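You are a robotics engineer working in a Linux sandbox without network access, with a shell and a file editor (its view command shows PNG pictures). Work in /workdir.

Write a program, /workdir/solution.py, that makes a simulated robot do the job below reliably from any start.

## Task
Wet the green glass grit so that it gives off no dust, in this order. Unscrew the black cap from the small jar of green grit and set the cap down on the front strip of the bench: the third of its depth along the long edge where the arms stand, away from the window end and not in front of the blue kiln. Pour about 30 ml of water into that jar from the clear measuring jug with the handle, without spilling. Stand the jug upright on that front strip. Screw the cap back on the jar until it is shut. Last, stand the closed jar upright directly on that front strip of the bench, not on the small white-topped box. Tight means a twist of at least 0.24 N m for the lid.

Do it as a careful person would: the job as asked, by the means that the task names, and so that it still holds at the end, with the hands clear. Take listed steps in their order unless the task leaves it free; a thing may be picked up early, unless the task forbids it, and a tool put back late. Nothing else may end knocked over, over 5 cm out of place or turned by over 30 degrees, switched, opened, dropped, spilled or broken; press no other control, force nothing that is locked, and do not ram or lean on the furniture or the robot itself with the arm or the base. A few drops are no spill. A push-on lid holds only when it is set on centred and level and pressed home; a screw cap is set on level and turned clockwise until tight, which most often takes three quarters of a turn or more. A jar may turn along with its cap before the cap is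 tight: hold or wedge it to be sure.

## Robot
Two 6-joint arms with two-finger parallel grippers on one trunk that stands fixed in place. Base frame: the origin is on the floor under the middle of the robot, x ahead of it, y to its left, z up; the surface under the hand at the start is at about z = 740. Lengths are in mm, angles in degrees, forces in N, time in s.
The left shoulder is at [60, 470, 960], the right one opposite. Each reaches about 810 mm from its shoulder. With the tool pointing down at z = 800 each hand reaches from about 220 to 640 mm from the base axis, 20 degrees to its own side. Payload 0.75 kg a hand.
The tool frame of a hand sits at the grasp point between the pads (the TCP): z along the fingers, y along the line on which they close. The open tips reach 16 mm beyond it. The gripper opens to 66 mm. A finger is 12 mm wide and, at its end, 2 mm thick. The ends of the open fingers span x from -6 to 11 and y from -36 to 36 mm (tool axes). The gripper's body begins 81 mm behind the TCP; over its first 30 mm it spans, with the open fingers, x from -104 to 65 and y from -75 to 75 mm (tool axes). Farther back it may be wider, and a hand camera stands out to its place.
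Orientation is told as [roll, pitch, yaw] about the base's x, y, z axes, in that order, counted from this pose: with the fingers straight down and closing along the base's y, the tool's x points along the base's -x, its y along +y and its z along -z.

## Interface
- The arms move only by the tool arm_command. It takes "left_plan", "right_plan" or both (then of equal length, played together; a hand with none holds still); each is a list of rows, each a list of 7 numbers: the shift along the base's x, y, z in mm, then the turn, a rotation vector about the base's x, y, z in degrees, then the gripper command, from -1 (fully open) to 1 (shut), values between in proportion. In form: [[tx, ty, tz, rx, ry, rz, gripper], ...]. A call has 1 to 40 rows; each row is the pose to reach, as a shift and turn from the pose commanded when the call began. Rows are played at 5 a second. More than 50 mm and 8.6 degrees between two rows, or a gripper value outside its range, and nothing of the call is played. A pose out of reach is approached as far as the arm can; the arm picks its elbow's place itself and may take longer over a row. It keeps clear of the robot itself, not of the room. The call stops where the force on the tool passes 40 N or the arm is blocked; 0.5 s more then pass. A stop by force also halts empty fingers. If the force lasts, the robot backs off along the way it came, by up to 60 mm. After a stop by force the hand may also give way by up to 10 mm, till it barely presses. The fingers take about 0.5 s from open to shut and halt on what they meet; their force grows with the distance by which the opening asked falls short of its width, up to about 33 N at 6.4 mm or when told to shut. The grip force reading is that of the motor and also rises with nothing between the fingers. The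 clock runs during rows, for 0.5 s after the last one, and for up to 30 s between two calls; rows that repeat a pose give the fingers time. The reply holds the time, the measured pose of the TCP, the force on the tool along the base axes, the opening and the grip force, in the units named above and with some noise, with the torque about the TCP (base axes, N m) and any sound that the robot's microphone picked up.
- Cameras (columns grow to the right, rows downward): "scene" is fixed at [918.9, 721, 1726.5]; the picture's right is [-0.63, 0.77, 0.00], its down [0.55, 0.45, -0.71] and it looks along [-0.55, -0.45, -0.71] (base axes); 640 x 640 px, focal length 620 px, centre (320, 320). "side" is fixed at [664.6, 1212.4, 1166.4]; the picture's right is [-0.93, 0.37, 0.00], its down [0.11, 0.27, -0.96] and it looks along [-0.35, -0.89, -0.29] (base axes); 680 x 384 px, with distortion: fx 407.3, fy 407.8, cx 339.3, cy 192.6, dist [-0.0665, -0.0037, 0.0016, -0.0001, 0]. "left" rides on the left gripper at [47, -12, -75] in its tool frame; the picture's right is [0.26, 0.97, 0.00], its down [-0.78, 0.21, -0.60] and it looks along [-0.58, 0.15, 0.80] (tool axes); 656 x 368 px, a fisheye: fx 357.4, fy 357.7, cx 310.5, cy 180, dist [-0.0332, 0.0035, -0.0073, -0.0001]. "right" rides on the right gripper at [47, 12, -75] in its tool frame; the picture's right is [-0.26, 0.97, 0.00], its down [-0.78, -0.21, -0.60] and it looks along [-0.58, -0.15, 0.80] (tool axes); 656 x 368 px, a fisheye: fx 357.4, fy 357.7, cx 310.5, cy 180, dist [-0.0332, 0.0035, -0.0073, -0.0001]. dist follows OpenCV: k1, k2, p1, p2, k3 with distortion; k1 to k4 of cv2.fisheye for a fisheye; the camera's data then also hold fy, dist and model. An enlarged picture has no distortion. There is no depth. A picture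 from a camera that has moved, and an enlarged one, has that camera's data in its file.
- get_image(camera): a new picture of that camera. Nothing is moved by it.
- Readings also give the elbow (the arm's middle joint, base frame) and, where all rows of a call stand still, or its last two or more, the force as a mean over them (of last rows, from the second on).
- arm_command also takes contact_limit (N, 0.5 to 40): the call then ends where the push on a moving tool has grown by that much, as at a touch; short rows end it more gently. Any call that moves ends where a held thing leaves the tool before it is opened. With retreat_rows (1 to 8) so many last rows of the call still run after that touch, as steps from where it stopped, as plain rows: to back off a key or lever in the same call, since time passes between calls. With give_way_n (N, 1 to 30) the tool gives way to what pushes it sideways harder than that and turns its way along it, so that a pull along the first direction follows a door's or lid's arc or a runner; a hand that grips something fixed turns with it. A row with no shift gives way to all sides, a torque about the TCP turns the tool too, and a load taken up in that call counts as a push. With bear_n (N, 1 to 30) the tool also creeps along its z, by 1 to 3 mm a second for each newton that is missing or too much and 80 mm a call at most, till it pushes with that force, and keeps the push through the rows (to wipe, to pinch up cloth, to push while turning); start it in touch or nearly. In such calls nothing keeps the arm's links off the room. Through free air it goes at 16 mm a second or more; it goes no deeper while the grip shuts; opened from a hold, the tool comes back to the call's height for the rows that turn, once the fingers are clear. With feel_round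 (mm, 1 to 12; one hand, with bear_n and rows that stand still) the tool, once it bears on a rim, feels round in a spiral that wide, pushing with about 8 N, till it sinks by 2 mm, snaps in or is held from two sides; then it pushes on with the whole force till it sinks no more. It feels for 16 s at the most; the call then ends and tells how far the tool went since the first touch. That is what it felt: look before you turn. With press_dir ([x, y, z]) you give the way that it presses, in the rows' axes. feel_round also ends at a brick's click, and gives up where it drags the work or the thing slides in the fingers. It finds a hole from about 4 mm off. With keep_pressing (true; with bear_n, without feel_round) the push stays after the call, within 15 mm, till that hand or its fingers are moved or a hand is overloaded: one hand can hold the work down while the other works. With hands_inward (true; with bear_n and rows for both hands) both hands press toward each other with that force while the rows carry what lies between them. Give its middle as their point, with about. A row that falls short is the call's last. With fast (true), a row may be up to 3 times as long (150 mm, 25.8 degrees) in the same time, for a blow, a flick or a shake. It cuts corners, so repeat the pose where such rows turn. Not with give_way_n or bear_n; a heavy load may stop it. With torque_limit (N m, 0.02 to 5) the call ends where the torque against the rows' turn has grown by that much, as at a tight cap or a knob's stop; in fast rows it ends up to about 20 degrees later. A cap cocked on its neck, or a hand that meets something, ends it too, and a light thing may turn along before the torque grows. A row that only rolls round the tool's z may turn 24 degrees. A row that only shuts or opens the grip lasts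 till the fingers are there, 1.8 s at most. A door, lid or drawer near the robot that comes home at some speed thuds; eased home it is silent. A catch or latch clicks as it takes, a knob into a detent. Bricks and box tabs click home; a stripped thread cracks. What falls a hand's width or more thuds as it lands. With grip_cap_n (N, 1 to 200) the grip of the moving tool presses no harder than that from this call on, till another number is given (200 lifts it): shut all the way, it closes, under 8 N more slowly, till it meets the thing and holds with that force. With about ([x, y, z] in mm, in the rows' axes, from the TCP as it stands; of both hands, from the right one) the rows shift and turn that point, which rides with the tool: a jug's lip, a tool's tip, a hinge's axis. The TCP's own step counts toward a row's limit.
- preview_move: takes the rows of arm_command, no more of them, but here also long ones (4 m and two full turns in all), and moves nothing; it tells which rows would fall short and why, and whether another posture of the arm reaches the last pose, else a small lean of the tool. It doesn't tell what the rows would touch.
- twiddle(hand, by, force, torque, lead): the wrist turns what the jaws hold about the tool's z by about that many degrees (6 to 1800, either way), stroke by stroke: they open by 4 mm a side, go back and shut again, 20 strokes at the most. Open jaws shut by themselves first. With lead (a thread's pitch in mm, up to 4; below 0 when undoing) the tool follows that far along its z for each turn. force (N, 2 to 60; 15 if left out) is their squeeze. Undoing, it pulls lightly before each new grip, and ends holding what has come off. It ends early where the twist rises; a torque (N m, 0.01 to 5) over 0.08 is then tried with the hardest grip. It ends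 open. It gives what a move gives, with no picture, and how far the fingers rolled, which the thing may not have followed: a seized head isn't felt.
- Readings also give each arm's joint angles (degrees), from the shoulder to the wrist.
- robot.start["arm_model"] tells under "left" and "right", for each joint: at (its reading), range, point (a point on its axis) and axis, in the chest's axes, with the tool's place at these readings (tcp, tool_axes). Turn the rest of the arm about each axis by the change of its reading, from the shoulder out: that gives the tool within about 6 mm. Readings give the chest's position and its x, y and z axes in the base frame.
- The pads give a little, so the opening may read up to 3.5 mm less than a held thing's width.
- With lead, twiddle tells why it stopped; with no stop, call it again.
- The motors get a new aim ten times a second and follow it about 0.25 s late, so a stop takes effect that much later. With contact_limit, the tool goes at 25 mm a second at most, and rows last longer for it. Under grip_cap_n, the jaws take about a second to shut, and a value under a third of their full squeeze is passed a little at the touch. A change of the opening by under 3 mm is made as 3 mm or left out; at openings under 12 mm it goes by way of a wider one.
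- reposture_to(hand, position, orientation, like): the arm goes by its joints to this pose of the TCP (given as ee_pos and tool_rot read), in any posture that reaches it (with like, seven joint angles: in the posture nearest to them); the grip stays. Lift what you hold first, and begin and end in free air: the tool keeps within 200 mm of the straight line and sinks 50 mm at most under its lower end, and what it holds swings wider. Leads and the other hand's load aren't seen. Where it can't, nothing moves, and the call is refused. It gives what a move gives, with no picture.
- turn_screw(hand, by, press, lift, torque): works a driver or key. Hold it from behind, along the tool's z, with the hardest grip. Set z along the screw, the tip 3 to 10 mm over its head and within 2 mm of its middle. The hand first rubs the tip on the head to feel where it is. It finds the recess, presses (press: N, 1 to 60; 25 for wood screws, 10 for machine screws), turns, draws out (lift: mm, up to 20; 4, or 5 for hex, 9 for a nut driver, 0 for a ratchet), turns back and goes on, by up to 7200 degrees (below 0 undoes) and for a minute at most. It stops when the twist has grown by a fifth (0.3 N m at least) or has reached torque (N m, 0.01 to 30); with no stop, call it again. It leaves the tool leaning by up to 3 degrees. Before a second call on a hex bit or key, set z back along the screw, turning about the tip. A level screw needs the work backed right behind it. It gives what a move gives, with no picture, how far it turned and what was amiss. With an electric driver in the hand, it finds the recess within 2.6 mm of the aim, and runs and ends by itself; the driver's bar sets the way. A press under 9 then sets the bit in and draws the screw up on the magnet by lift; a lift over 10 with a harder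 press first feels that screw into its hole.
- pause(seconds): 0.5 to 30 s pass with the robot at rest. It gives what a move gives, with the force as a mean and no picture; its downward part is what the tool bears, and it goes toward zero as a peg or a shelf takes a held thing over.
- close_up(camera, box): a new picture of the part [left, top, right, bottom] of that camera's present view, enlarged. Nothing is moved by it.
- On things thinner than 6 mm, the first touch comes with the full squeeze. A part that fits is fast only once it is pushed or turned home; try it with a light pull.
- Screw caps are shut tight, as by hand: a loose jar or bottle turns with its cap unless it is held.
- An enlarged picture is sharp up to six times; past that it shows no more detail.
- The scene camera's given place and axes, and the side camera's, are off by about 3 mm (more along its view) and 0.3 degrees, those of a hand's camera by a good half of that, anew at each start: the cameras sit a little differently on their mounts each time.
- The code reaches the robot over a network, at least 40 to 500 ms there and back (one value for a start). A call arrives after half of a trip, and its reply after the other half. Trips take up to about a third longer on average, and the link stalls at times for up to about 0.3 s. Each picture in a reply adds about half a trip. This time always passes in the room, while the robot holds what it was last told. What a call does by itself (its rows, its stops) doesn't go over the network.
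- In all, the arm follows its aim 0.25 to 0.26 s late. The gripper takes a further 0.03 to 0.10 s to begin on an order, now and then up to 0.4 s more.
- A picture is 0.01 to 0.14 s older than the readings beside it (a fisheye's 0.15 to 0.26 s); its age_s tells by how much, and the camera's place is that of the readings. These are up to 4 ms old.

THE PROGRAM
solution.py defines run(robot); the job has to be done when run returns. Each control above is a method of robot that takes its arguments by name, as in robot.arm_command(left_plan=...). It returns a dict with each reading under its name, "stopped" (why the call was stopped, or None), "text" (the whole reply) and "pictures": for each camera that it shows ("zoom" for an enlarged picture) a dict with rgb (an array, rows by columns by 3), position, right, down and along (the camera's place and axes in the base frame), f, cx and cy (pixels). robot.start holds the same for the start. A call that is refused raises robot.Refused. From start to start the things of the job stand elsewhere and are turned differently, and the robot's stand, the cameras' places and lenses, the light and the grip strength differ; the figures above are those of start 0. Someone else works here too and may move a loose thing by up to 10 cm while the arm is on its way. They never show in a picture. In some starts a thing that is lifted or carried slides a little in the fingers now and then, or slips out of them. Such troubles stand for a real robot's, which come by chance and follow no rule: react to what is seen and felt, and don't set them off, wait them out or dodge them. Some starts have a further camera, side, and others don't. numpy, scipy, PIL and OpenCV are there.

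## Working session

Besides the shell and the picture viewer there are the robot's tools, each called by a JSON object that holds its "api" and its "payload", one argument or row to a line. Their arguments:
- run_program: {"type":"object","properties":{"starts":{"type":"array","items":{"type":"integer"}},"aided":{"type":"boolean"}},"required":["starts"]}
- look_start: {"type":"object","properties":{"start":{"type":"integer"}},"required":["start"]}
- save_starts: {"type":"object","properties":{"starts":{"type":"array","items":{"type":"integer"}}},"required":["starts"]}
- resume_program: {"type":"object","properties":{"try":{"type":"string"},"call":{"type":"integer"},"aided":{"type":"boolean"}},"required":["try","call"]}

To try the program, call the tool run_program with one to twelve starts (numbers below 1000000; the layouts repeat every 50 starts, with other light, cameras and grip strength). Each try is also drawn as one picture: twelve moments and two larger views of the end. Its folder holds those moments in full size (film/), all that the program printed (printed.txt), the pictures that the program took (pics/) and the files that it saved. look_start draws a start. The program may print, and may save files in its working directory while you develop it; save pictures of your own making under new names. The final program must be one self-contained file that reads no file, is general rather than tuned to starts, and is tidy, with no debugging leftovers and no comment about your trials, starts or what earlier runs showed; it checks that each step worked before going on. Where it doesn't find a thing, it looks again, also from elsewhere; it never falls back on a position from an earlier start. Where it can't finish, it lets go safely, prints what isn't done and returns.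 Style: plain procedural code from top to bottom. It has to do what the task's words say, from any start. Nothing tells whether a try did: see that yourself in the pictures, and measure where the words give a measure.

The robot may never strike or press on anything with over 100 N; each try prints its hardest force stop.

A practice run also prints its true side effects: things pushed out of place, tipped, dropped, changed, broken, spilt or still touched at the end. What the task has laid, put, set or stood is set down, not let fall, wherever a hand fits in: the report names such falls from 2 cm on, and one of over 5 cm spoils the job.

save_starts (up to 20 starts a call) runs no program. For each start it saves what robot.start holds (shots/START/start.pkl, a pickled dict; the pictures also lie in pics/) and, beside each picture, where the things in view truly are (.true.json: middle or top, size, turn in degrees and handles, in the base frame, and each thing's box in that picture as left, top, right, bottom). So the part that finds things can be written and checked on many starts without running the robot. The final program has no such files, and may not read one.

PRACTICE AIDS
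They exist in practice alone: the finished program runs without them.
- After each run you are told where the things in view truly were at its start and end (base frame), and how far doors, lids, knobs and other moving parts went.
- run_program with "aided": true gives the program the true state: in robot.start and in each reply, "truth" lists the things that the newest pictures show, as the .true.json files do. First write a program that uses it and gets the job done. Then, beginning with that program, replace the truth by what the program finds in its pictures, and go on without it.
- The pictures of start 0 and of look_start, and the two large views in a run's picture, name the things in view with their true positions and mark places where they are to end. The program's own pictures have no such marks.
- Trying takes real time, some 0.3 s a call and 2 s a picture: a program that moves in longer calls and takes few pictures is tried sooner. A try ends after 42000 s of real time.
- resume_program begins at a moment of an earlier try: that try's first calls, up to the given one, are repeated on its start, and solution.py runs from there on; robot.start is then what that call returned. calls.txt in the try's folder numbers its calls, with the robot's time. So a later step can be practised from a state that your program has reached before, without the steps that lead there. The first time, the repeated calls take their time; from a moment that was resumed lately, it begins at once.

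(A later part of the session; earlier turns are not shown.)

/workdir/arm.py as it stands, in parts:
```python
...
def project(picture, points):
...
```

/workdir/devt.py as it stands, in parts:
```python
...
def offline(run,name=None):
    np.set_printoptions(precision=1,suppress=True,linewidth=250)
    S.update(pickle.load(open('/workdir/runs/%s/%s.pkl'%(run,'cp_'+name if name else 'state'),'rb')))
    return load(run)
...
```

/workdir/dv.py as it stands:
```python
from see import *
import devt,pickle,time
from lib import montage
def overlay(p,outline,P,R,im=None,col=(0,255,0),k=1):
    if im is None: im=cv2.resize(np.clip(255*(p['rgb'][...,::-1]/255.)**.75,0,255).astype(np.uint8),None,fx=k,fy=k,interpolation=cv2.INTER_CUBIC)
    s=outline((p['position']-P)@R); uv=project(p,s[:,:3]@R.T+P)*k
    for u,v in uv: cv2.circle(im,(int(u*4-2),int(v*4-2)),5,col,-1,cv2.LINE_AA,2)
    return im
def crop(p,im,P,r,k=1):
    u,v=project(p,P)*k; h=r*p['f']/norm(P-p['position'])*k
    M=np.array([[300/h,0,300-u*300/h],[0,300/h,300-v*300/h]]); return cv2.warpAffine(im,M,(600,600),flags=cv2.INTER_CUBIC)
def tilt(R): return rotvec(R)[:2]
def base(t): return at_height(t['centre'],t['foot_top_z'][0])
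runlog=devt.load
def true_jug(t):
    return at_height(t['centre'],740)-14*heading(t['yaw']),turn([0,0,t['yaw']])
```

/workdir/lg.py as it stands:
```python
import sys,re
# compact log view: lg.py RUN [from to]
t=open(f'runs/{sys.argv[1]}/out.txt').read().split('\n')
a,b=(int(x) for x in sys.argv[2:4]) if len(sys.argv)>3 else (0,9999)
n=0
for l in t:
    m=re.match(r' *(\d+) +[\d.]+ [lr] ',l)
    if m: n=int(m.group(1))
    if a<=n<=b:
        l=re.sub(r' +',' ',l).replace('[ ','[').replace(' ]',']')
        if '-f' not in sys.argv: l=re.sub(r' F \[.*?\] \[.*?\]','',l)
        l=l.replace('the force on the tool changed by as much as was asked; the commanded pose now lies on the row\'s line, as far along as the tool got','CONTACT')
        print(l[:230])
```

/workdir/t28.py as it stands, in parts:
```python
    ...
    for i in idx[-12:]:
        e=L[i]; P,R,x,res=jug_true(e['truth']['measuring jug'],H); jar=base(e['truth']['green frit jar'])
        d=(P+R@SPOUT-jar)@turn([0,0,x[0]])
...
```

View /workdir/view/a.png

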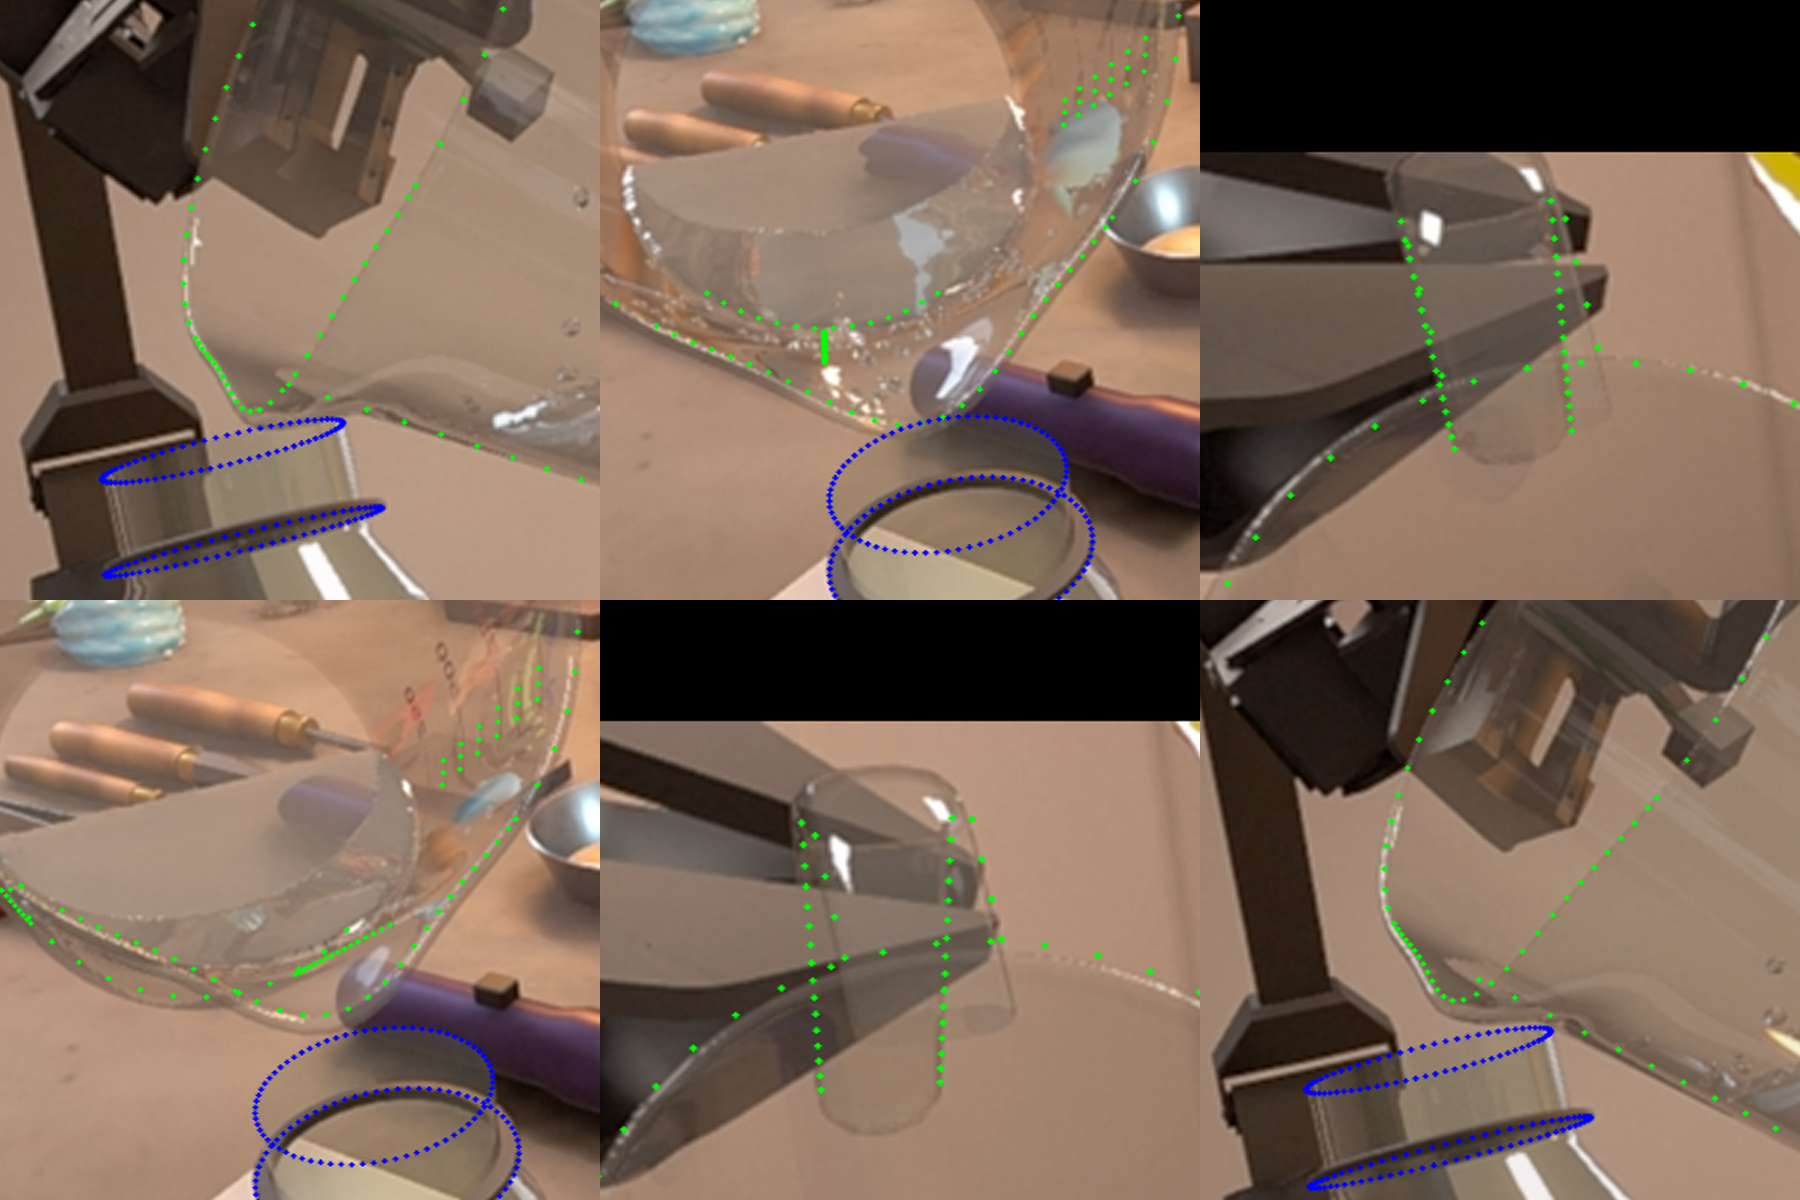

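```bash
cd /workdir && grep -n "CHECKPOINT\|TROUBLE" runs/027_start1[0-3]/out.txt | cut -c1-140; python lg.py 027_start10 18 75 -f | cut -c1-190
```

```text
runs/027_start10/out.txt:6:CHECKPOINT survey 5 real 11
runs/027_start10/out.txt:34:CHECKPOINT ready_jug 24 real 257
runs/027_start10/out.txt:95:TROUBLE open_jar the cap cannot be made out on the jar
runs/027_start10/out.txt:135:TROUBLE open_jar the jar slipped out of the right hand
runs/027_start10/out.txt:203:TROUBLE open_jar the cap did not come off
runs/027_start10/out.txt:242:TROUBLE open_jar the jar slipped out of the right hand
runs/027_start10/out.txt:280:TROUBLE open_jar the jar was not in the middle of the box
runs/027_start11/out.txt:6:CHECKPOINT survey 5 real 11
runs/027_start11/out.txt:63:CHECKPOINT ready_jug 42 real 100
runs/027_start11/out.txt:121:TROUBLE open_jar the cap cannot be made out on the jar
runs/027_start11/out.txt:155:TROUBLE open_jar the jar was not where it had been seen
runs/027_start11/out.txt:178:TROUBLE open_jar the jar was not where it had been seen
runs/027_start11/out.txt:198:TROUBLE open_jar the jar was not where it had been seen
runs/027_start11/out.txt:218:TROUBLE open_jar the jar was not where it had been seen
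runs/027_start12/out.txt:6:CHECKPOINT survey 5 real 11
runs/027_start12/out.txt:34:CHECKPOINT ready_jug 24 real 57
runs/027_start12/out.txt:120:CHECKPOINT open_jar 65 real 217
runs/027_start12/out.txt:124:CHECKPOINT clear 68 real 222
runs/027_start12/out.txt:146:CHECKPOINT picked 83 real 260
runs/027_start12/out.txt:162:CHECKPOINT over 91 real 279
runs/027_start12/out.txt:232:CHECKPOINT tight 123 real 400
runs/027_start12/out.txt:236:CHECKPOINT shut_jar 126 real 409
runs/027_start12/out.txt:252:CHECKPOINT stand_jar 136 real 437
runs/027_start13/out.txt:6:CHECKPOINT survey 5 real 11
runs/027_start13/out.txt:58:CHECKPOINT ready_jug 40 real 291
runs/027_start13/out.txt:136:CHECKPOINT open_jar 79 real 448
runs/027_start13/out.txt:140:CHECKPOINT clear 82 real 453
runs/027_start13/out.txt:162:CHECKPOINT picked 97 real 492
runs/027_start13/out.txt:178:CHECKPOINT over 105 real 514
runs/027_start13/out.txt:227:TROUBLE shut_jar the jar slipped out of the right hand
runs/027_start13/out.txt:338:CHECKPOINT picked 189 real 802
runs/027_start13/out.txt:354:CHECKPOINT over 197 real 822
runs/027_start13/out.txt:417:CHECKPOINT tight 226 real 940
runs/027_start13/out.txt:421:CHECKPOINT shut_jar 229 real 948
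runs/027_start13/out.txt:437:CHECKPOINT stand_jar 239 real 983
 18 33.7 l move<set_down [385.6 193.9 870.7] q [41.4 20.6 99.4 -1.2 59.3 -73.3] F [-9.1, 5.8, -3.2] [-0.36, -0.55, -0.04] o 2.8
 >> ["stopped in row 10 (left hand): CONTACT"]
 true jug [436, 189, 814, 73, 2]
 19 36.2 l fingers<withdraw [386.1 194.4 870.6] q [41.4 20.6 99.3 -1.4 59.3 -73.2] F [-0.9, 1.5, -1.0] [-0.17, -0.07, 0.03] o 44.0
 true jug [434, 190, 812, 73, 0]
 20 38.8 l move<withdraw [385.9 194.6 941.3] q [41.4 15.8 92. -1.4 72.5 -73.3] F [4.5, -4.7, -0.9] [0.2, 0.28, 0.01] o 44.0
 21 40.0 l fingers<gape [386. 194.6 941.4] q [41.4 15.8 92. -1.4 72.5 -73.3] F [3.3, -3.5, -1.5] [0.19, 0.26, 0.05] o 65.9
 22 41.4 l move<rise [387.3 193.8 999.4] q [41.3 13.6 83.8 -1.3 82.9 -73.2] F [-0.1, -0.9, -8.3] [-0.17, -0.34, 0.0] o 65.9
 23 43.5 l reposture<go [331.8 251.7 1054.] q [40.2 -1.7 93.3 -1.2 89.6 3.4] F [12.6, -12.0, 3.3] [-0.35, -0.29, -0.03] o 65.9
 examine left jug [432.9 178. 743.6] [-5.1 10.7 3.6] 73 0.65
CHECKPOINT ready_jug 24 real 257
 25 48.2 l reposture<go [326. -32. 993.8] q [69.3 15.9 108.4 54.7 -22.8 135.6] F [2.2, -1.4, 5.9] [0.18, 0.21, -0.34] o 65.9
 box [-0.3 0.2 0.4 0.1 -0. 0.] [16 20 24 24]
 examine left jar [382.3 -98.2 806.] [-0.7 -0.5 0.] 0 0.81
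 28 52.3 l move<hold_jar [340.6 -50.3 861.8] q [68.2 35.7 105.3 32.5 -32.9 160.3] F [-5.3, 11.5, 7.2] [0.29, 0.36, -0.08] o 65.9
 examine left jar [381.4 -98.4 806.7] [-0.9 -0.2 0.7] 0 0.75
 30 54.8 l move<hold_jar [357.7 -67. 857.6] q [67. 39.6 100. 29.7 -33.4 161.8] F [-5.2, 12.5, 6.1] [0.18, 0.21, -0.04] o 65.9
 31 57.3 l move<hold_jar [379.1 -96.3 846.8] q [65.9 45.6 89.8 31.4 -29.1 158.9] F [-3.4, 4.6, -0.1] [-0.27, -0.24, 0.2] o 65.9
 32 59.4 l fingers<grip [379. -96.7 847.3] q [65.9 45.6 89.7 31.3 -29.2 159.1] F [-1.7, 3.6, 2.0] [0.17, 0.31, -0.04] o 49.8
 gap [-0.8 1.5 63.3] guess [0. 0. 64.5] [382.7 -99.4 804.] 0.52 0.63
 34 62.2 r reposture<go [381.2 -103.6 967.6] q [51.3 30.5 64.4 -10.2 89.9 -35.] F [-12.3, -15.4, -4.3] [-0.09, 0.14, -0.08] o 65.9
 left [379.1 -96.8 847.3] [-0.7, 1.9, 1.8] 49.8
 35 63.5 r move<take_top [385.1 -96.7 913.2] q [51.7 33.6 69.6 -10.9 81. -35.5] F [3.5, 3.1, 5.7] [-0.28, 0.26, -0.15] o 65.9
 left [379.1 -96.9 847.3] [-1.6, 2.2, 1.2] 49.8
 examine right cap [383.5 -90.7 872.3] [0.7 8.8 3.8] 0 0.79
 37 65.8 r move<take_top [383.6 -91.4 915.6] q [52.1 33.7 68.9 -10.6 81. -35.6] F [-7.2, -11.2, -5.5] [0.3, -0.33, 0.13] o 65.9
 left [379.2 -96.9 847.4] [-1.0, 1.8, 1.8] 49.8
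 examine right cap [383.3 -91. 872.3] [-0.2 -0.3 3.8] 0 0.77
 39 69.3 r move<take_top [382.2 -90.8 894.9] q [52.2 34.4 71.8 -10.3 77. -35.2] F [3.3, 4.5, 0.8] [-0.19, 0.17, -0.06] o 65.9
 left [379.3 -96.9 847.4] [-1.6, 0.9, 1.3] 49.8
 40 71.4 r fingers<grip [381.6 -90.3 894.8] q [52.2 34.4 71.8 -10.3 76.9 -35.2] F [2.8, 6.4, 1.3] [-0.2, 0.1, 0.0] o 42.1
 left [380.4 -96.2 847.3] [0.9, -1.8, -0.6] 49.8
 true jar [382, -100, 843, -90, 0] lid [382, -100, 876, -90, 0]
 41 74.1 r roll<unscrew [381.9 -89.5 894.8] q [52.2 34.4 71.8 -10.2 77. -49.7] F [-0.1, 0.2, 1.3] [0.5, -0.17, -0.31] o 42.1
 left [380.4 -96.1 847.2] [0.2, -2.3, -0.1] 49.8
 true lid [382, -99, 877, -75, 0]
 42 77.4 r roll<unscrew [380.5 -86.2 895.5] q [52.3 34.3 71.8 -10.3 77. -124.7] F [3.9, 6.3, 2.7] [-0.25, 0.27, -0.19] o 42.1
 left [380.8 -95.7 846.9] [0.2, -0.1, -0.2] 49.8
 true lid [382, -99, 877, 0, 0]
 43 79.1 r fingers<regrip [380.5 -86.2 895.4] q [52.3 34.3 71.9 -10.4 77. -124.9] F [4.6, 5.9, 1.9] [-0.31, 0.24, -0.1] o 51.2
 left [380.8 -95.7 846.9] [0.1, -0.6, -0.1] 49.8
 44 82.8 r roll<regrip [381.4 -90.5 895.2] q [52.3 34.2 71.9 -10.4 77. -35.3] F [7.0, 7.5, 2.1] [-0.13, 0.2, -0.03] o 51.2
 left [380.7 -95.8 846.9] [1.3, -0.4, 0.5] 49.8
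 45 84.9 r fingers<grip [381.4 -90.7 895.2] q [52.3 34.2 72. -10.5 76.9 -35.2] F [7.7, 11.0, 2.3] [-0.28, 0.27, -0.09] o 42.1
 left [380.4 -95.9 846.9] [0.6, -0.5, 0.2] 49.8
 46 88.6 r roll<unscrew [380.4 -87.2 896.3] q [52.3 34.2 71.9 -10.4 77.1 -124.8] F [-2.7, -3.0, -2.0] [-0.1, 0.09, -0.13] o 42.1
 left [379.5 -96.7 846.7] [0.3, 0.4, -0.8] 49.8
 true lid [381, -100, 878, 89, 0]
 47 90.1 r fingers<regrip [380.4 -87.1 896.4] q [52.3 34.2 71.9 -10.4 77.1 -125.2] F [-2.7, -1.9, 0.4] [-0.11, 0.16, -0.08] o 51.2
 left [379.5 -96.6 846.7] [-0.8, 0.5, 0.4] 49.8
 48 93.8 r roll<regrip [381.8 -91. 896.5] q [52.3 34.1 71.9 -10.5 77.1 -35.4] F [2.9, 4.5, 0.3] [-0.03, 0.02, 0.05] o 51.2
 left [379.5 -96.6 846.7] [-0.1, -0.4, 0.5] 49.8
 49 95.9 r fingers<grip [381.3 -90.7 896.6] q [52.3 34.1 71.9 -10.5 77.1 -35.4] F [1.1, 2.1, 0.0] [-0.12, 0.09, -0.02] o 42.1
 left [379.9 -96.5 846.7] [0.6, 0.4, 0.2] 49.7
 50 99.6 r roll<unscrew [380.3 -86.5 897.5] q [52.3 34. 71.8 -10.4 77.2 -124.8] F [8.6, 11.4, 2.5] [-0.2, 0.22, -0.08] o 42.1
 left [379.8 -96.3 846.7] [-1.3, 1.6, 0.2] 49.7
 true lid [382, -99, 879, 178, 1]
 51 101.2 r fingers<regrip [380. -86.9 897.3] q [52.3 34. 71.9 -10.4 77.3 -125.3] F [8.1, 10.6, 2.2] [-0.34, 0.25, -0.03] o 51.2
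 left [379.8 -96.3 846.7] [-0.5, 0.7, 0.0] 49.7
 52 104.9 r roll<regrip [381.3 -91. 897.6] q [52.3 34. 71.8 -10.5 77.3 -35.1] F [-3.8, -6.9, -2.2] [0.25, -0.1, 0.07] o 51.2
 left [379.8 -96.4 846.7] [0.2, 0.9, -0.6] 49.7
 53 107.0 r fingers<grip [381.2 -90.9 897.7] q [52.3 34. 71.8 -10.5 77.3 -35.1] F [-1.1, -1.8, 0.5] [0.05, 0.06, -0.02] o 42.1
 left [379.8 -96.4 846.7] [-1.2, 1.3, -0.1] 49.7
 54 110.8 r roll<unscrew [380.5 -86.7 898.5] q [52.3 34. 71.7 -10.4 77.3 -125.1] F [6.4, 9.1, 2.3] [-0.23, 0.18, -0.01] o 42.1
 left [379.8 -96.4 846.7] [0.2, -0.9, 0.4] 49.7
 true lid [382, -99, 880, -92, 1]
 55 113.1 r move<shift [379.6 -87.7 904.2] q [52.3 33.8 70.9 -10.5 78.9 -125.3] F [0.9, 0.8, -4.1] [0.28, -0.05, 0.03] o 42.1
 left [379.4 -96.6 846.7] [-0.6, 0.0, -0.2] 49.7
 true lid [381, -100, 886, -92, 1]
 gap [-1.5 -3.7 75.8] guess [-2. 2.6 73.9] [383.2 -94.8 805.7] 0.3 0.7
 gap [-1.4 -4. 75.5] guess [-2. 2.6 73.9] [383.2 -94.8 805.7] 0.3 0.71
TROUBLE open_jar the cap cannot be made out on the jar
 57 115.6 r fingers<withdraw [379.8 -87.7 904.7] q [52.3 33.8 70.8 -10.6 78.9 -125.3] F [2.0, 1.0, -3.2] [0.32, -0.14, 0.11] o 65.9
 left [379.4 -96.6 846.7] [0.1, 0.2, -0.1] 49.7
 true lid [381, -100, 879, -92, 0]
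 58 118.1 r move<withdraw [378.8 -87.4 980.2] q [52.4 31.5 60.1 -10.3 92.1 -125.4] F [5.3, 7.1, 0.4] [-0.16, 0.0, 0.05] o 65.9
 left [379.4 -96.6 846.7] [-0.9, 0.8, 0.6] 49.7
 59 119.8 l fingers<withdraw [378.8 -97.2 847.1] q [65.9 45.6 89.6 31.1 -29.2 159.5] F [0.3, -2.8, -0.7] [0.2, 0.29, -0.1] o 65.7
 60 122.3 l move<withdraw [341.6 -50.9 874.3] q [68.1 34.5 105.7 31.4 -33.7 161.1] F [2.9, -5.5, -4.1] [0.06, 0.0, -0.05] o 65.7
 61 125.1 r reposture<go [332. -327.1 1041.9] q [32. -7.3 102.3 -10.6 90.1 2.4] F [11.5, 8.4, 4.4] [0.12, 0.0, 0.04] o 65.9
 62 127.2 l move<rise [340.8 -48.7 998.2] q [68.1 18.8 102.8 58.8 -20.5 130.6] F [-1.5, -2.1, -8.5] [-0.1, -0.3, 0.27] o 65.7
 63 130.4 l reposture<go [332.6 327.3 1041.1] q [28.8 -9.5 104.4 -0.8 86.1 4.] F [11.1, -7.6, 2.3] [-0.28, -0.33, 0.02] o 65.7
 64 133.6 l reposture<go [326.8 -28.7 993.5] q [69. 15.7 109.1 53.5 -22.9 136.9] F [2.6, -1.4, 5.4] [0.23, 0.23, -0.37] o 65.7
 box [1.6 -0.4 1.1 0.2 0.5 -0.] [15 20 24 18]
 examine left jar [384.5 -99. 807.9] [1.3 -4.2 2.2] 0 0.73
 67 137.8 l move<hold_jar [342.3 -49.5 861.2] q [68.2 36. 105.4 32.2 -33.6 160.4] F [-5.1, 11.2, 7.6] [0.34, 0.35, -0.09] o 65.7
 examine left jar [384.6 -99. 809.8] [0.1 -0. 3.8] 0 0.64
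 69 140.3 l move<hold_jar [359.4 -68.2 857.5] q [67.1 40.1 99.7 29.8 -34. 161.4] F [-4.9, 12.5, 6.6] [0.06, 0.14, 0.07] o 65.7
 70 142.8 l move<hold_jar [383.1 -98.4 845.8] q [65.9 46.4 88.9 31.6 -29.8 158.9] F [-3.4, 4.7, -0.7] [-0.24, -0.3, 0.22] o 65.7
 71 145.3 l fingers<grip [383.2 -98.8 846.5] q [65.8 46.4 88.8 31.5 -29.8 159.1] F [-1.5, 2.9, 0.6] [0.03, 0.1, 0.02] o 49.4
 gap [0.4 -0.2 67.6] guess [0. 0. 64.5] [384.3 -97.6 807.5] 0.71 0.74
 73 148.3 r reposture<go [383.2 -102.4 970.6] q [51.3 31. 62.9 -10.6 91.1 -35.5] F [-13.0, -15.4, -3.7] [-0.35, 0.26, -0.09] o 65.9
 left [383.6 -98.7 846.5] [-1.2, 1.8, 1.1] 49.4
 74 149.6 r move<take_top [385.4 -96.2 918.5] q [51.6 33.2 69.1 -10.5 81.5 -35.8] F [3.2, 3.5, 5.7] [-0.28, 0.24, -0.07] o 65.9
 left [383.7 -98.8 846.5] [-2.1, 2.8, 1.1] 49.4
 examine right cap [384.4 -90. 874.8] [0.1 7.6 2.8] 0 0.78
```

```bash
cd /workdir && grep -h "gap \[" runs/027_start1*/out.txt runs/027_start[35689]/out.txt | awk '{print $(NF-1), $NF}' | tr '\n' ';'; echo; grep -n "gap \[" runs/027_start11/out.txt; cat > t37.py <<'E'
from dv import *
import sys
ims=[]
for spec in sys.argv[1:]:
    run,ids=spec.split(':'); L=devt.offline(run); E=[e for e in L if e['tag']=='cap_gap']
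    for k in ids.split(','):
        e=E[int(k)]; p=e['picture']; im=np.clip(255*(p['rgb'][...,::-1]/255.)**.6,0,255).astype(np.uint8)
        t=e['truth']; foot=base(t['green frit jar']); u,v=project(p,foot+60*UP)
        im=cv2.warpAffine(im,np.float32([[2.4,0,320-2.4*u],[0,2.4,240-2.4*v]]),(640,480),flags=cv2.INTER_CUBIC)
        cv2.putText(im,'%s c%d lid %s'%(run,e['call'],np.subtract(t['lid']['centre'],foot)),(4,20),0,.6,(0,255,255),2); ims.append(im)
ims+=[0*ims[0]]*(-len(ims)%3)
cv2.imwrite('view/a.png',np.vstack([np.hstack(ims[k:k+3]) for k in range(0,len(ims),3)]))
E
python t37.py 027_start10:0,1,2 027_start11:0,1 027_start12:1,2,4,-1
```

```text
0.52 0.63;0.3 0.7;0.3 0.71;0.71 0.74;0.71 0.77;0.38 0.66;0.67 0.72;0.59 0.71;0.35 0.64;0.35 0.64;0.79 0.5;0.55 0.69;0.7 0.46;0.74 0.5;0.75 0.58;0.73 0.57;0.74 0.54;0.61 0.49;0.69 0.68;0.68 0.69;0.47 0.5;0.56 0.47;0.48 0.4;0.55 0.62;0.68 0.69;0.69 0.63;0.69 0.69;0.66 0.69;0.65 0.66;0.64 0.66;0.58 0.59;0.49 0.55;0.53 0.63;0.69 0.67;0.7 0.63;0.68 0.66;0.67 0.62;0.61 0.64;0.63 0.67;0.57 0.56;0.55 0.57;0.51 0.57;0.51 0.56;0.55 0.65;0.68 0.64;0.69 0.62;0.68 0.66;0.66 0.63;0.64 0.66;0.66 0.65;0.59 0.55;0.53 0.62;0.54 0.58;0.56 0.6;0.59 0.63;0.76 0.66;0.52 0.59;0.65 0.54;0.53 0.61;0.63 0.67;0.53 0.62;0.69 0.63;0.54 0.66;0.67 0.56;
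73:   gap [-0.6  1.2 66.9] guess [ 0.   0.  64.5] [ 375.1 -214.8  804.9] 0.59 0.71
119:   gap [-3.5 -0.4 79.2] guess [-0.9 -0.1 77. ] [ 374.6 -216.4  804.4] 0.35 0.64
120:   gap [-3.5 -0.4 79.2] guess [-0.9 -0.1 77. ] [ 374.6 -216.4  804.4] 0.35 0.64
140:   gap [-0.1  0.3 61.5] guess [ 0.   0.  64.5] [ 369.8 -215.7  806.3] 0.79 0.5
```

View /workdir/view/a.png

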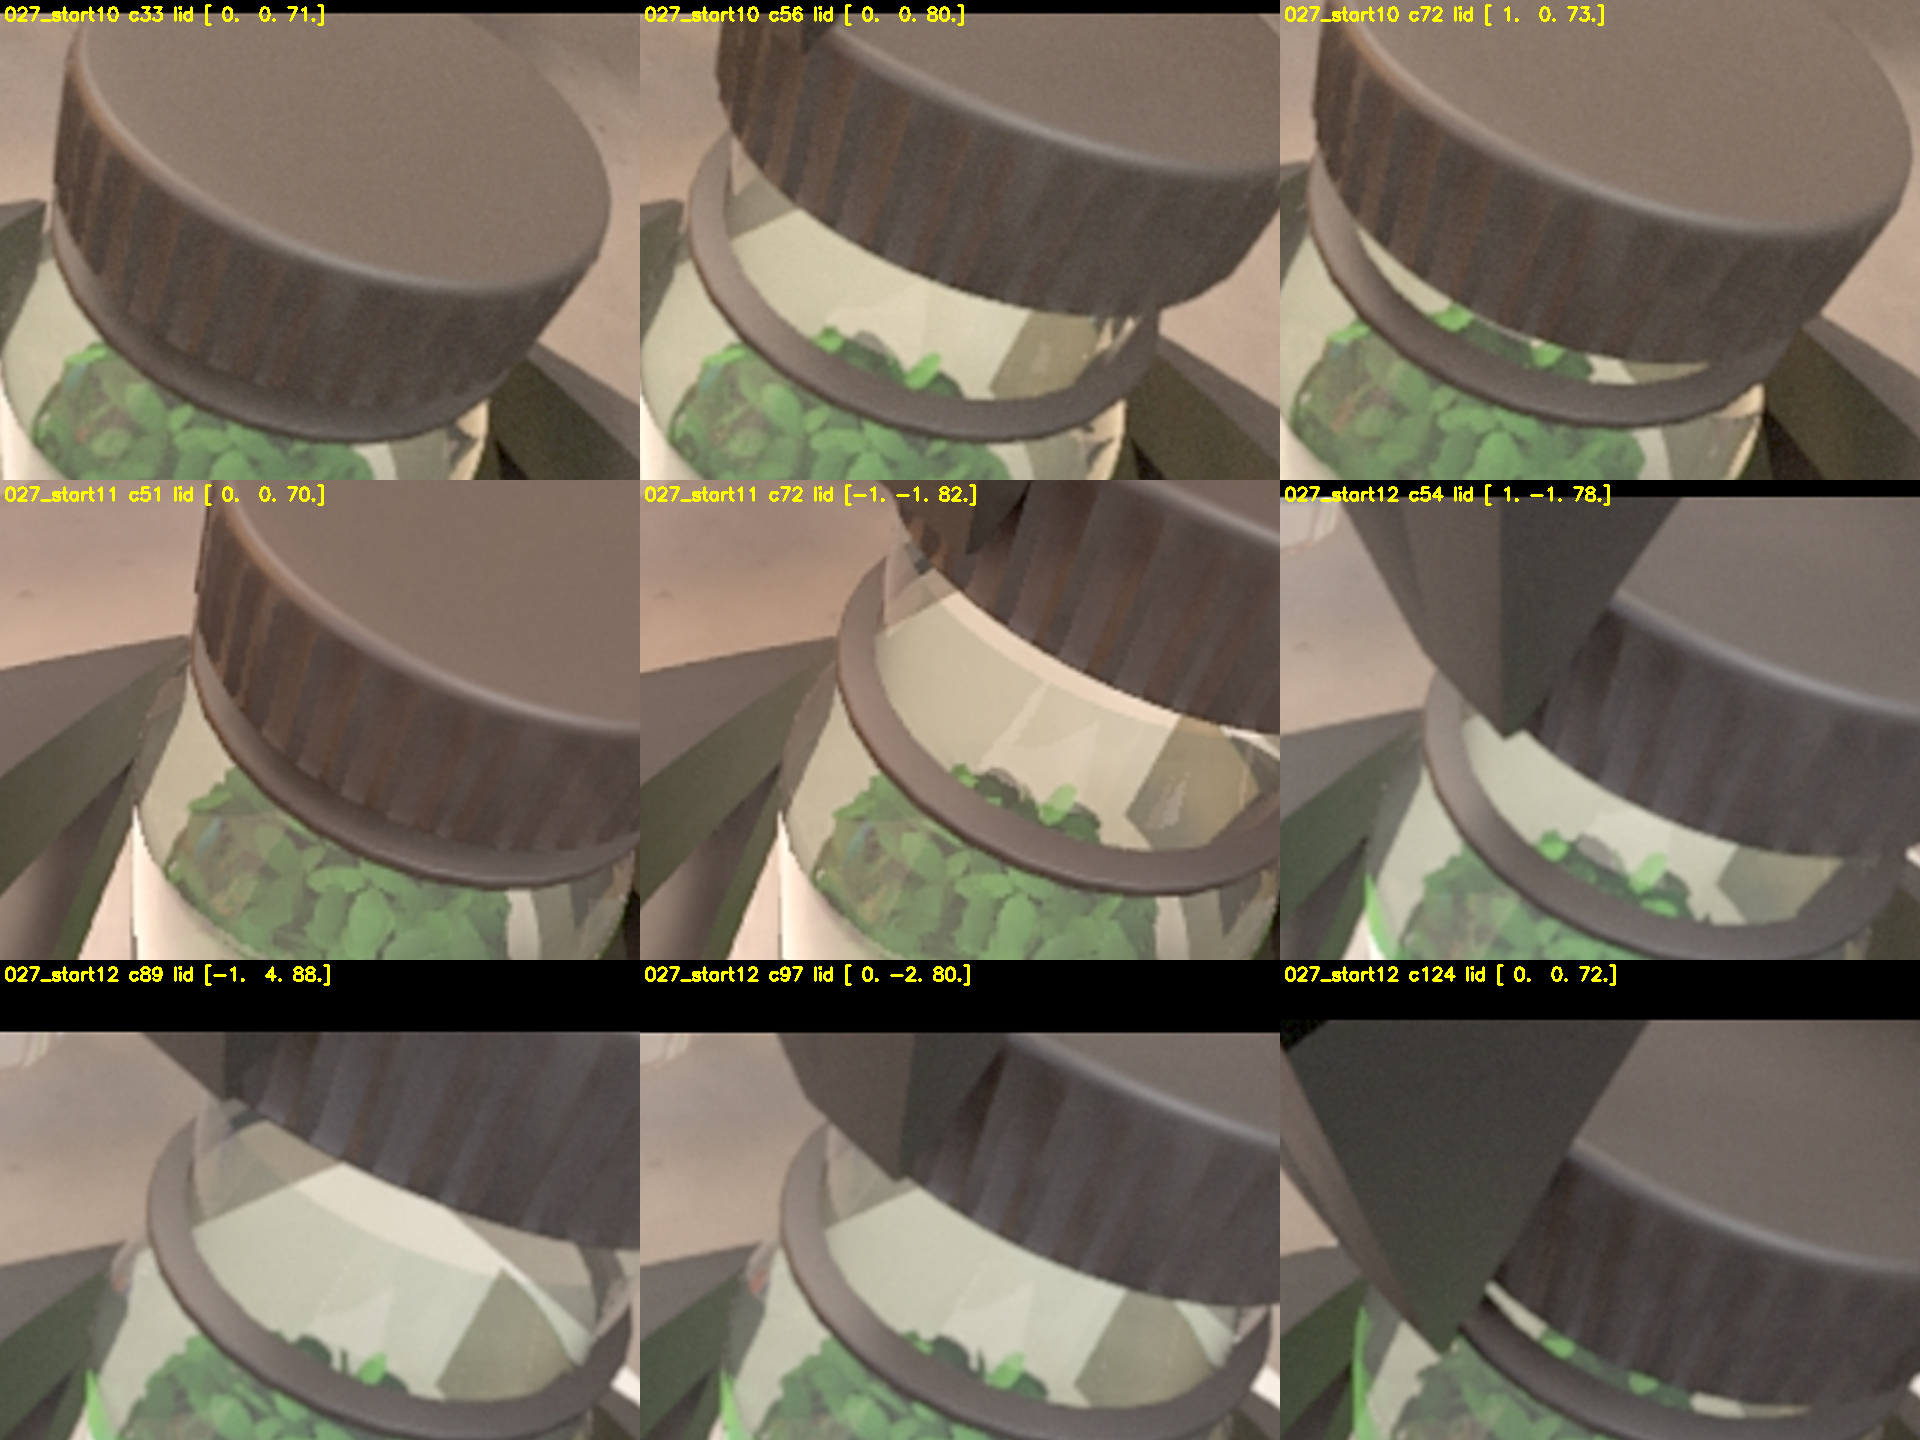

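```bash
cd /workdir && python lg.py 027_start12 83 124 -f | grep -v "^ left\|fingers<regrip" | cut -c1-175 | sed 's/the torque against the turn grew.*/TORQUE/'
```

```text
 83 140.9 r move<shift [375.4 -277.4 950.4] q [31.5 9.2 100.3 -0.7 73.3 -124.6] F [5.7, 2.5, 0.0] [-0.18, 0.39, 0.03] o 42.5
 true lid [384, -271, 937, -108, 1]
CHECKPOINT picked 83 real 260
 cap [-0.2 -1.2 18.5] [-2.9 0.6 0.] 0.75
 86 143.3 r reposture<go [371. -108.7 960.] q [48.8 29. 68.2 -0.4 85.8 -124.6] F [-14.1, -17.1, -5.5] [0.17, -0.33, 0.04] o 42.5
 true lid [378, -102, 947, -90, 1]
 87 145.0 r move<seat_cap [370.8 -105.9 917.] q [49. 31.2 72.9 -0.4 79. -124.3] F [3.1, 4.1, 6.2] [-0.31, 0.23, 0.01] o 42.5
 true lid [378, -99, 904, -90, 1]
 88 147.0 r move<seat_cap [371.9 -104.9 907.1] q [49. 31.3 74.7 -0.4 76.2 -124.7] F [4.9, 6.9, 2.6] [-0.18, 0.04, -0.01] o 42.5
 true lid [378, -98, 894, -90, 0]
 gap [-0.7 3.5 82.1] guess [0.3 1.6 82.4] [371.7 -104.8 806.9] 0.74 0.5
 90 148.8 r move<seat_cap [372.5 -109.1 899.2] q [48.7 31.3 76.3 -0.4 74.7 -125.1] F [10.1, 11.4, 4.3] [-0.19, 0.31, -0.03] o 42.5
 true lid [379, -102, 886, -90, 0]
 gap [-0.3 1.9 76.9] guess [-0.1 -0.7 74.1] [371.9 -104.8 806.9] 0.75 0.58
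CHECKPOINT over 91 real 279
 92 150.4 r centre<seat_cap [372.1 -110.5 899.3] q [48.6 31.3 76.3 -0.4 75. -124.8] F [-3.6, -3.4, -2.3] [0.26, -0.28, -0.02] o 42.5
 true lid [379, -104, 886, -90, 0]
 93 151.6 r centre<seat_cap [373.1 -111.7 899.7] q [48.4 31.3 76.3 -0.3 75.1 -125.] F [-6.1, -5.4, -3.9] [0.2, -0.29, 0.02] o 42.5
 94 152.8 r centre<seat_cap [373.2 -111.5 900.] q [48.4 31.3 76.2 -0.3 75.1 -125.] F [-6.1, -7.0, -2.5] [0.15, -0.25, 0.02] o 42.5
 95 154.0 r centre<seat_cap [372.4 -110.6 900.2] q [48.5 31.3 76.1 -0.3 75.2 -125.] F [-9.3, -11.9, -3.9] [0.22, -0.31, 0.06] o 42.5
 96 156.0 r seat_cap<shut_jar [372.6 -109.5 899.1] q [48.6 31.6 75.8 -0.2 75.3 -125.1] F [3.8, 3.9, 7.5] [-0.19, 0.22, 0.0] o 42.5
 gap [-0.2 0.3 76.4] guess [-0.4 1.4 76.8] [372. -103.7 806.2] 0.73 0.57
 98 158.4 r seat_cap<shut_jar [372.8 -109. 896.2] q [48.6 31.9 75.9 -0.3 74.9 -125.1] F [-4.9, -5.7, 8.4] [0.48, -0.22, -0.03] o 42.8
 true lid [379, -102, 884, -90, 3]
 gap [0.1 -2.2 74.7] guess [-0. 0.8 73.5] [371.5 -103.9 805.2] 0.74 0.54
100 159.9 r centre<seat_cap [373.1 -108.2 896.2] q [48.7 31.9 75.9 -0.4 74.7 -125.1] F [-4.3, -4.2, 10.1] [-0.07, 0.26, 0.04] o 42.8
101 161.1 r centre<seat_cap [372.8 -107.8 896.3] q [48.8 31.9 75.8 -0.4 74.7 -124.9] F [-3.4, -5.7, 10.0] [0.02, 0.11, 0.04] o 42.8
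102 162.4 r centre<seat_cap [372.9 -106.4 895.9] q [48.9 31.9 75.8 -0.5 74.4 -124.9] F [1.8, 0.3, 13.6] [-0.01, 0.06, -0.02] o 42.8
 true jar [379, -99, 842, -86, 3] lid [379, -100, 884, -89, 4]
103 163.6 r centre<seat_cap [372.1 -105.5 895.6] q [48.9 32. 75.9 -0.2 74.4 -125.] F [0.3, 0.2, 10.9] [-0.07, 0.18, 0.02] o 42.8
104 164.8 r centre<seat_cap [371.9 -105.2 895.5] q [48.9 32. 75.8 -0.2 74.4 -124.9] F [-5.2, -6.7, 5.4] [0.5, -0.31, 0.01] o 42.8
105 166.0 r centre<seat_cap [371.8 -105.2 895.5] q [48.9 32. 75.8 -0.1 74.4 -124.9] F [3.0, 3.2, 11.3] [0.2, -0.07, 0.03] o 42.8
106 168.0 r seat_cap<shut_jar [371.2 -106.2 889.] q [48.9 32.8 75.8 -0.1 74.5 -125.] F [9.1, 11.4, 15.8] [-0.28, 0.21, -0.06] o 42.5
 true jar [377, -99, 842, -86, 1] lid [378, -100, 878, -89, 1]
 gap [-0.4 -0.6 67.9] guess [-1.6 0.5 67.6] [370.5 -103.4 804.8] 0.61 0.49
108 174.0 r roll<screw_down [366. -102.9 886.5] q [49. 33. 75.9 0. 74.5 -35.1] F [-3.7, -2.4, 10.2] [0.16, -0.18, 0.1] o 42.5
 true lid [376, -99, 877, -178, 0]
 gap [0.7 -0.9 65.6] guess [0. 0. 66.] [368.7 -102.1 805.9] 0.69 0.68
 gap [0.6 -0.8 65.8] guess [0. 0. 67.] [368.8 -102.2 805.8] 0.68 0.69
112 179.5 r roll<regrip [370.4 -109.9 878.6] q [48.8 33.8 76.1 -0.4 74.6 -124.5] F [-2.8, -2.3, 1.4] [0.31, -0.22, -0.06] o 51.8
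 true jar [375, -100, 843, -86, 0]
113 181.3 r fingers<grip [368.5 -108.2 878.5] q [49. 33.8 76. -0.2 74.7 -124.5] F [-9.1, -8.5, 0.7] [0.44, -0.36, 0.0] o 42.8
 true jar [372, -102, 843, -86, 1] lid [373, -102, 878, -178, 1]
114 182.5 r roll<screw_down [368. -107.9 878.7] q [48.9 33.8 76. 0.1 74.7 -119.6] F [-2.4, -1.0, 0.3] [0.02, -0.04, -0.41] o 41.9
 >> ['stopped in row 3 (right hand): the torque grew by the amount asked; the commanded pose is now the measured one']
 true jar [371, -101, 843, -88, 1] lid [371, -101, 878, 180, 1]
 true lid [372, -101, 878, -180, 1]
 gap [-0.6 1.4 68.6] guess [0. 0. 66.] [365. -105.9 804.5] 0.47 0.5
 true lid [371, -101, 878, 180, 0]
117 185.5 r roll<regrip [369.3 -107.9 878.9] q [48.9 33.8 76. -0.1 74.6 -126.] F [-0.5, 0.6, -0.8] [0.22, -0.17, -0.01] o 50.8
118 187.3 r fingers<grip [369.1 -107.8 878.8] q [48.9 33.8 76. -0.1 74.6 -126.] F [3.8, 4.9, 0.5] [-0.1, 0.07, 0.01] o 42.2
119 188.7 r roll<screw_down [369.7 -108.8 879.7] q [48.8 33.7 76. -0.2 74.6 -119.5] F [5.7, 5.3, 1.1] [-0.34, 0.2, -0.22] o 41.2
 >> ['stopped in row 3 (right hand): the torque grew by the amount asked; the commanded pose is now the measured one']
 gap [-0.3 1.7 69.] guess [0. 0. 66.] [363.8 -107. 803.] 0.56 0.47
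122 192.3 r roll<regrip [369.6 -109.2 880.2] q [48.8 33.7 76. -0.2 74.9 -127.] F [-0.4, 0.3, 0.4] [-0.28, 0.17, -0.04] o 51.1
123 194.1 r fingers<grip [369.4 -108.4 879.9] q [48.9 33.7 75.9 0. 74.8 -127.1] F [-0.7, -0.3, 1.5] [-0.11, 0.03, -0.04] o 40.9
CHECKPOINT tight 123 real 400
 gap [-0.6 1.8 62.6] guess [0. 0. 64.5] [363.7 -108. 802.7] 0.48 0.4
```

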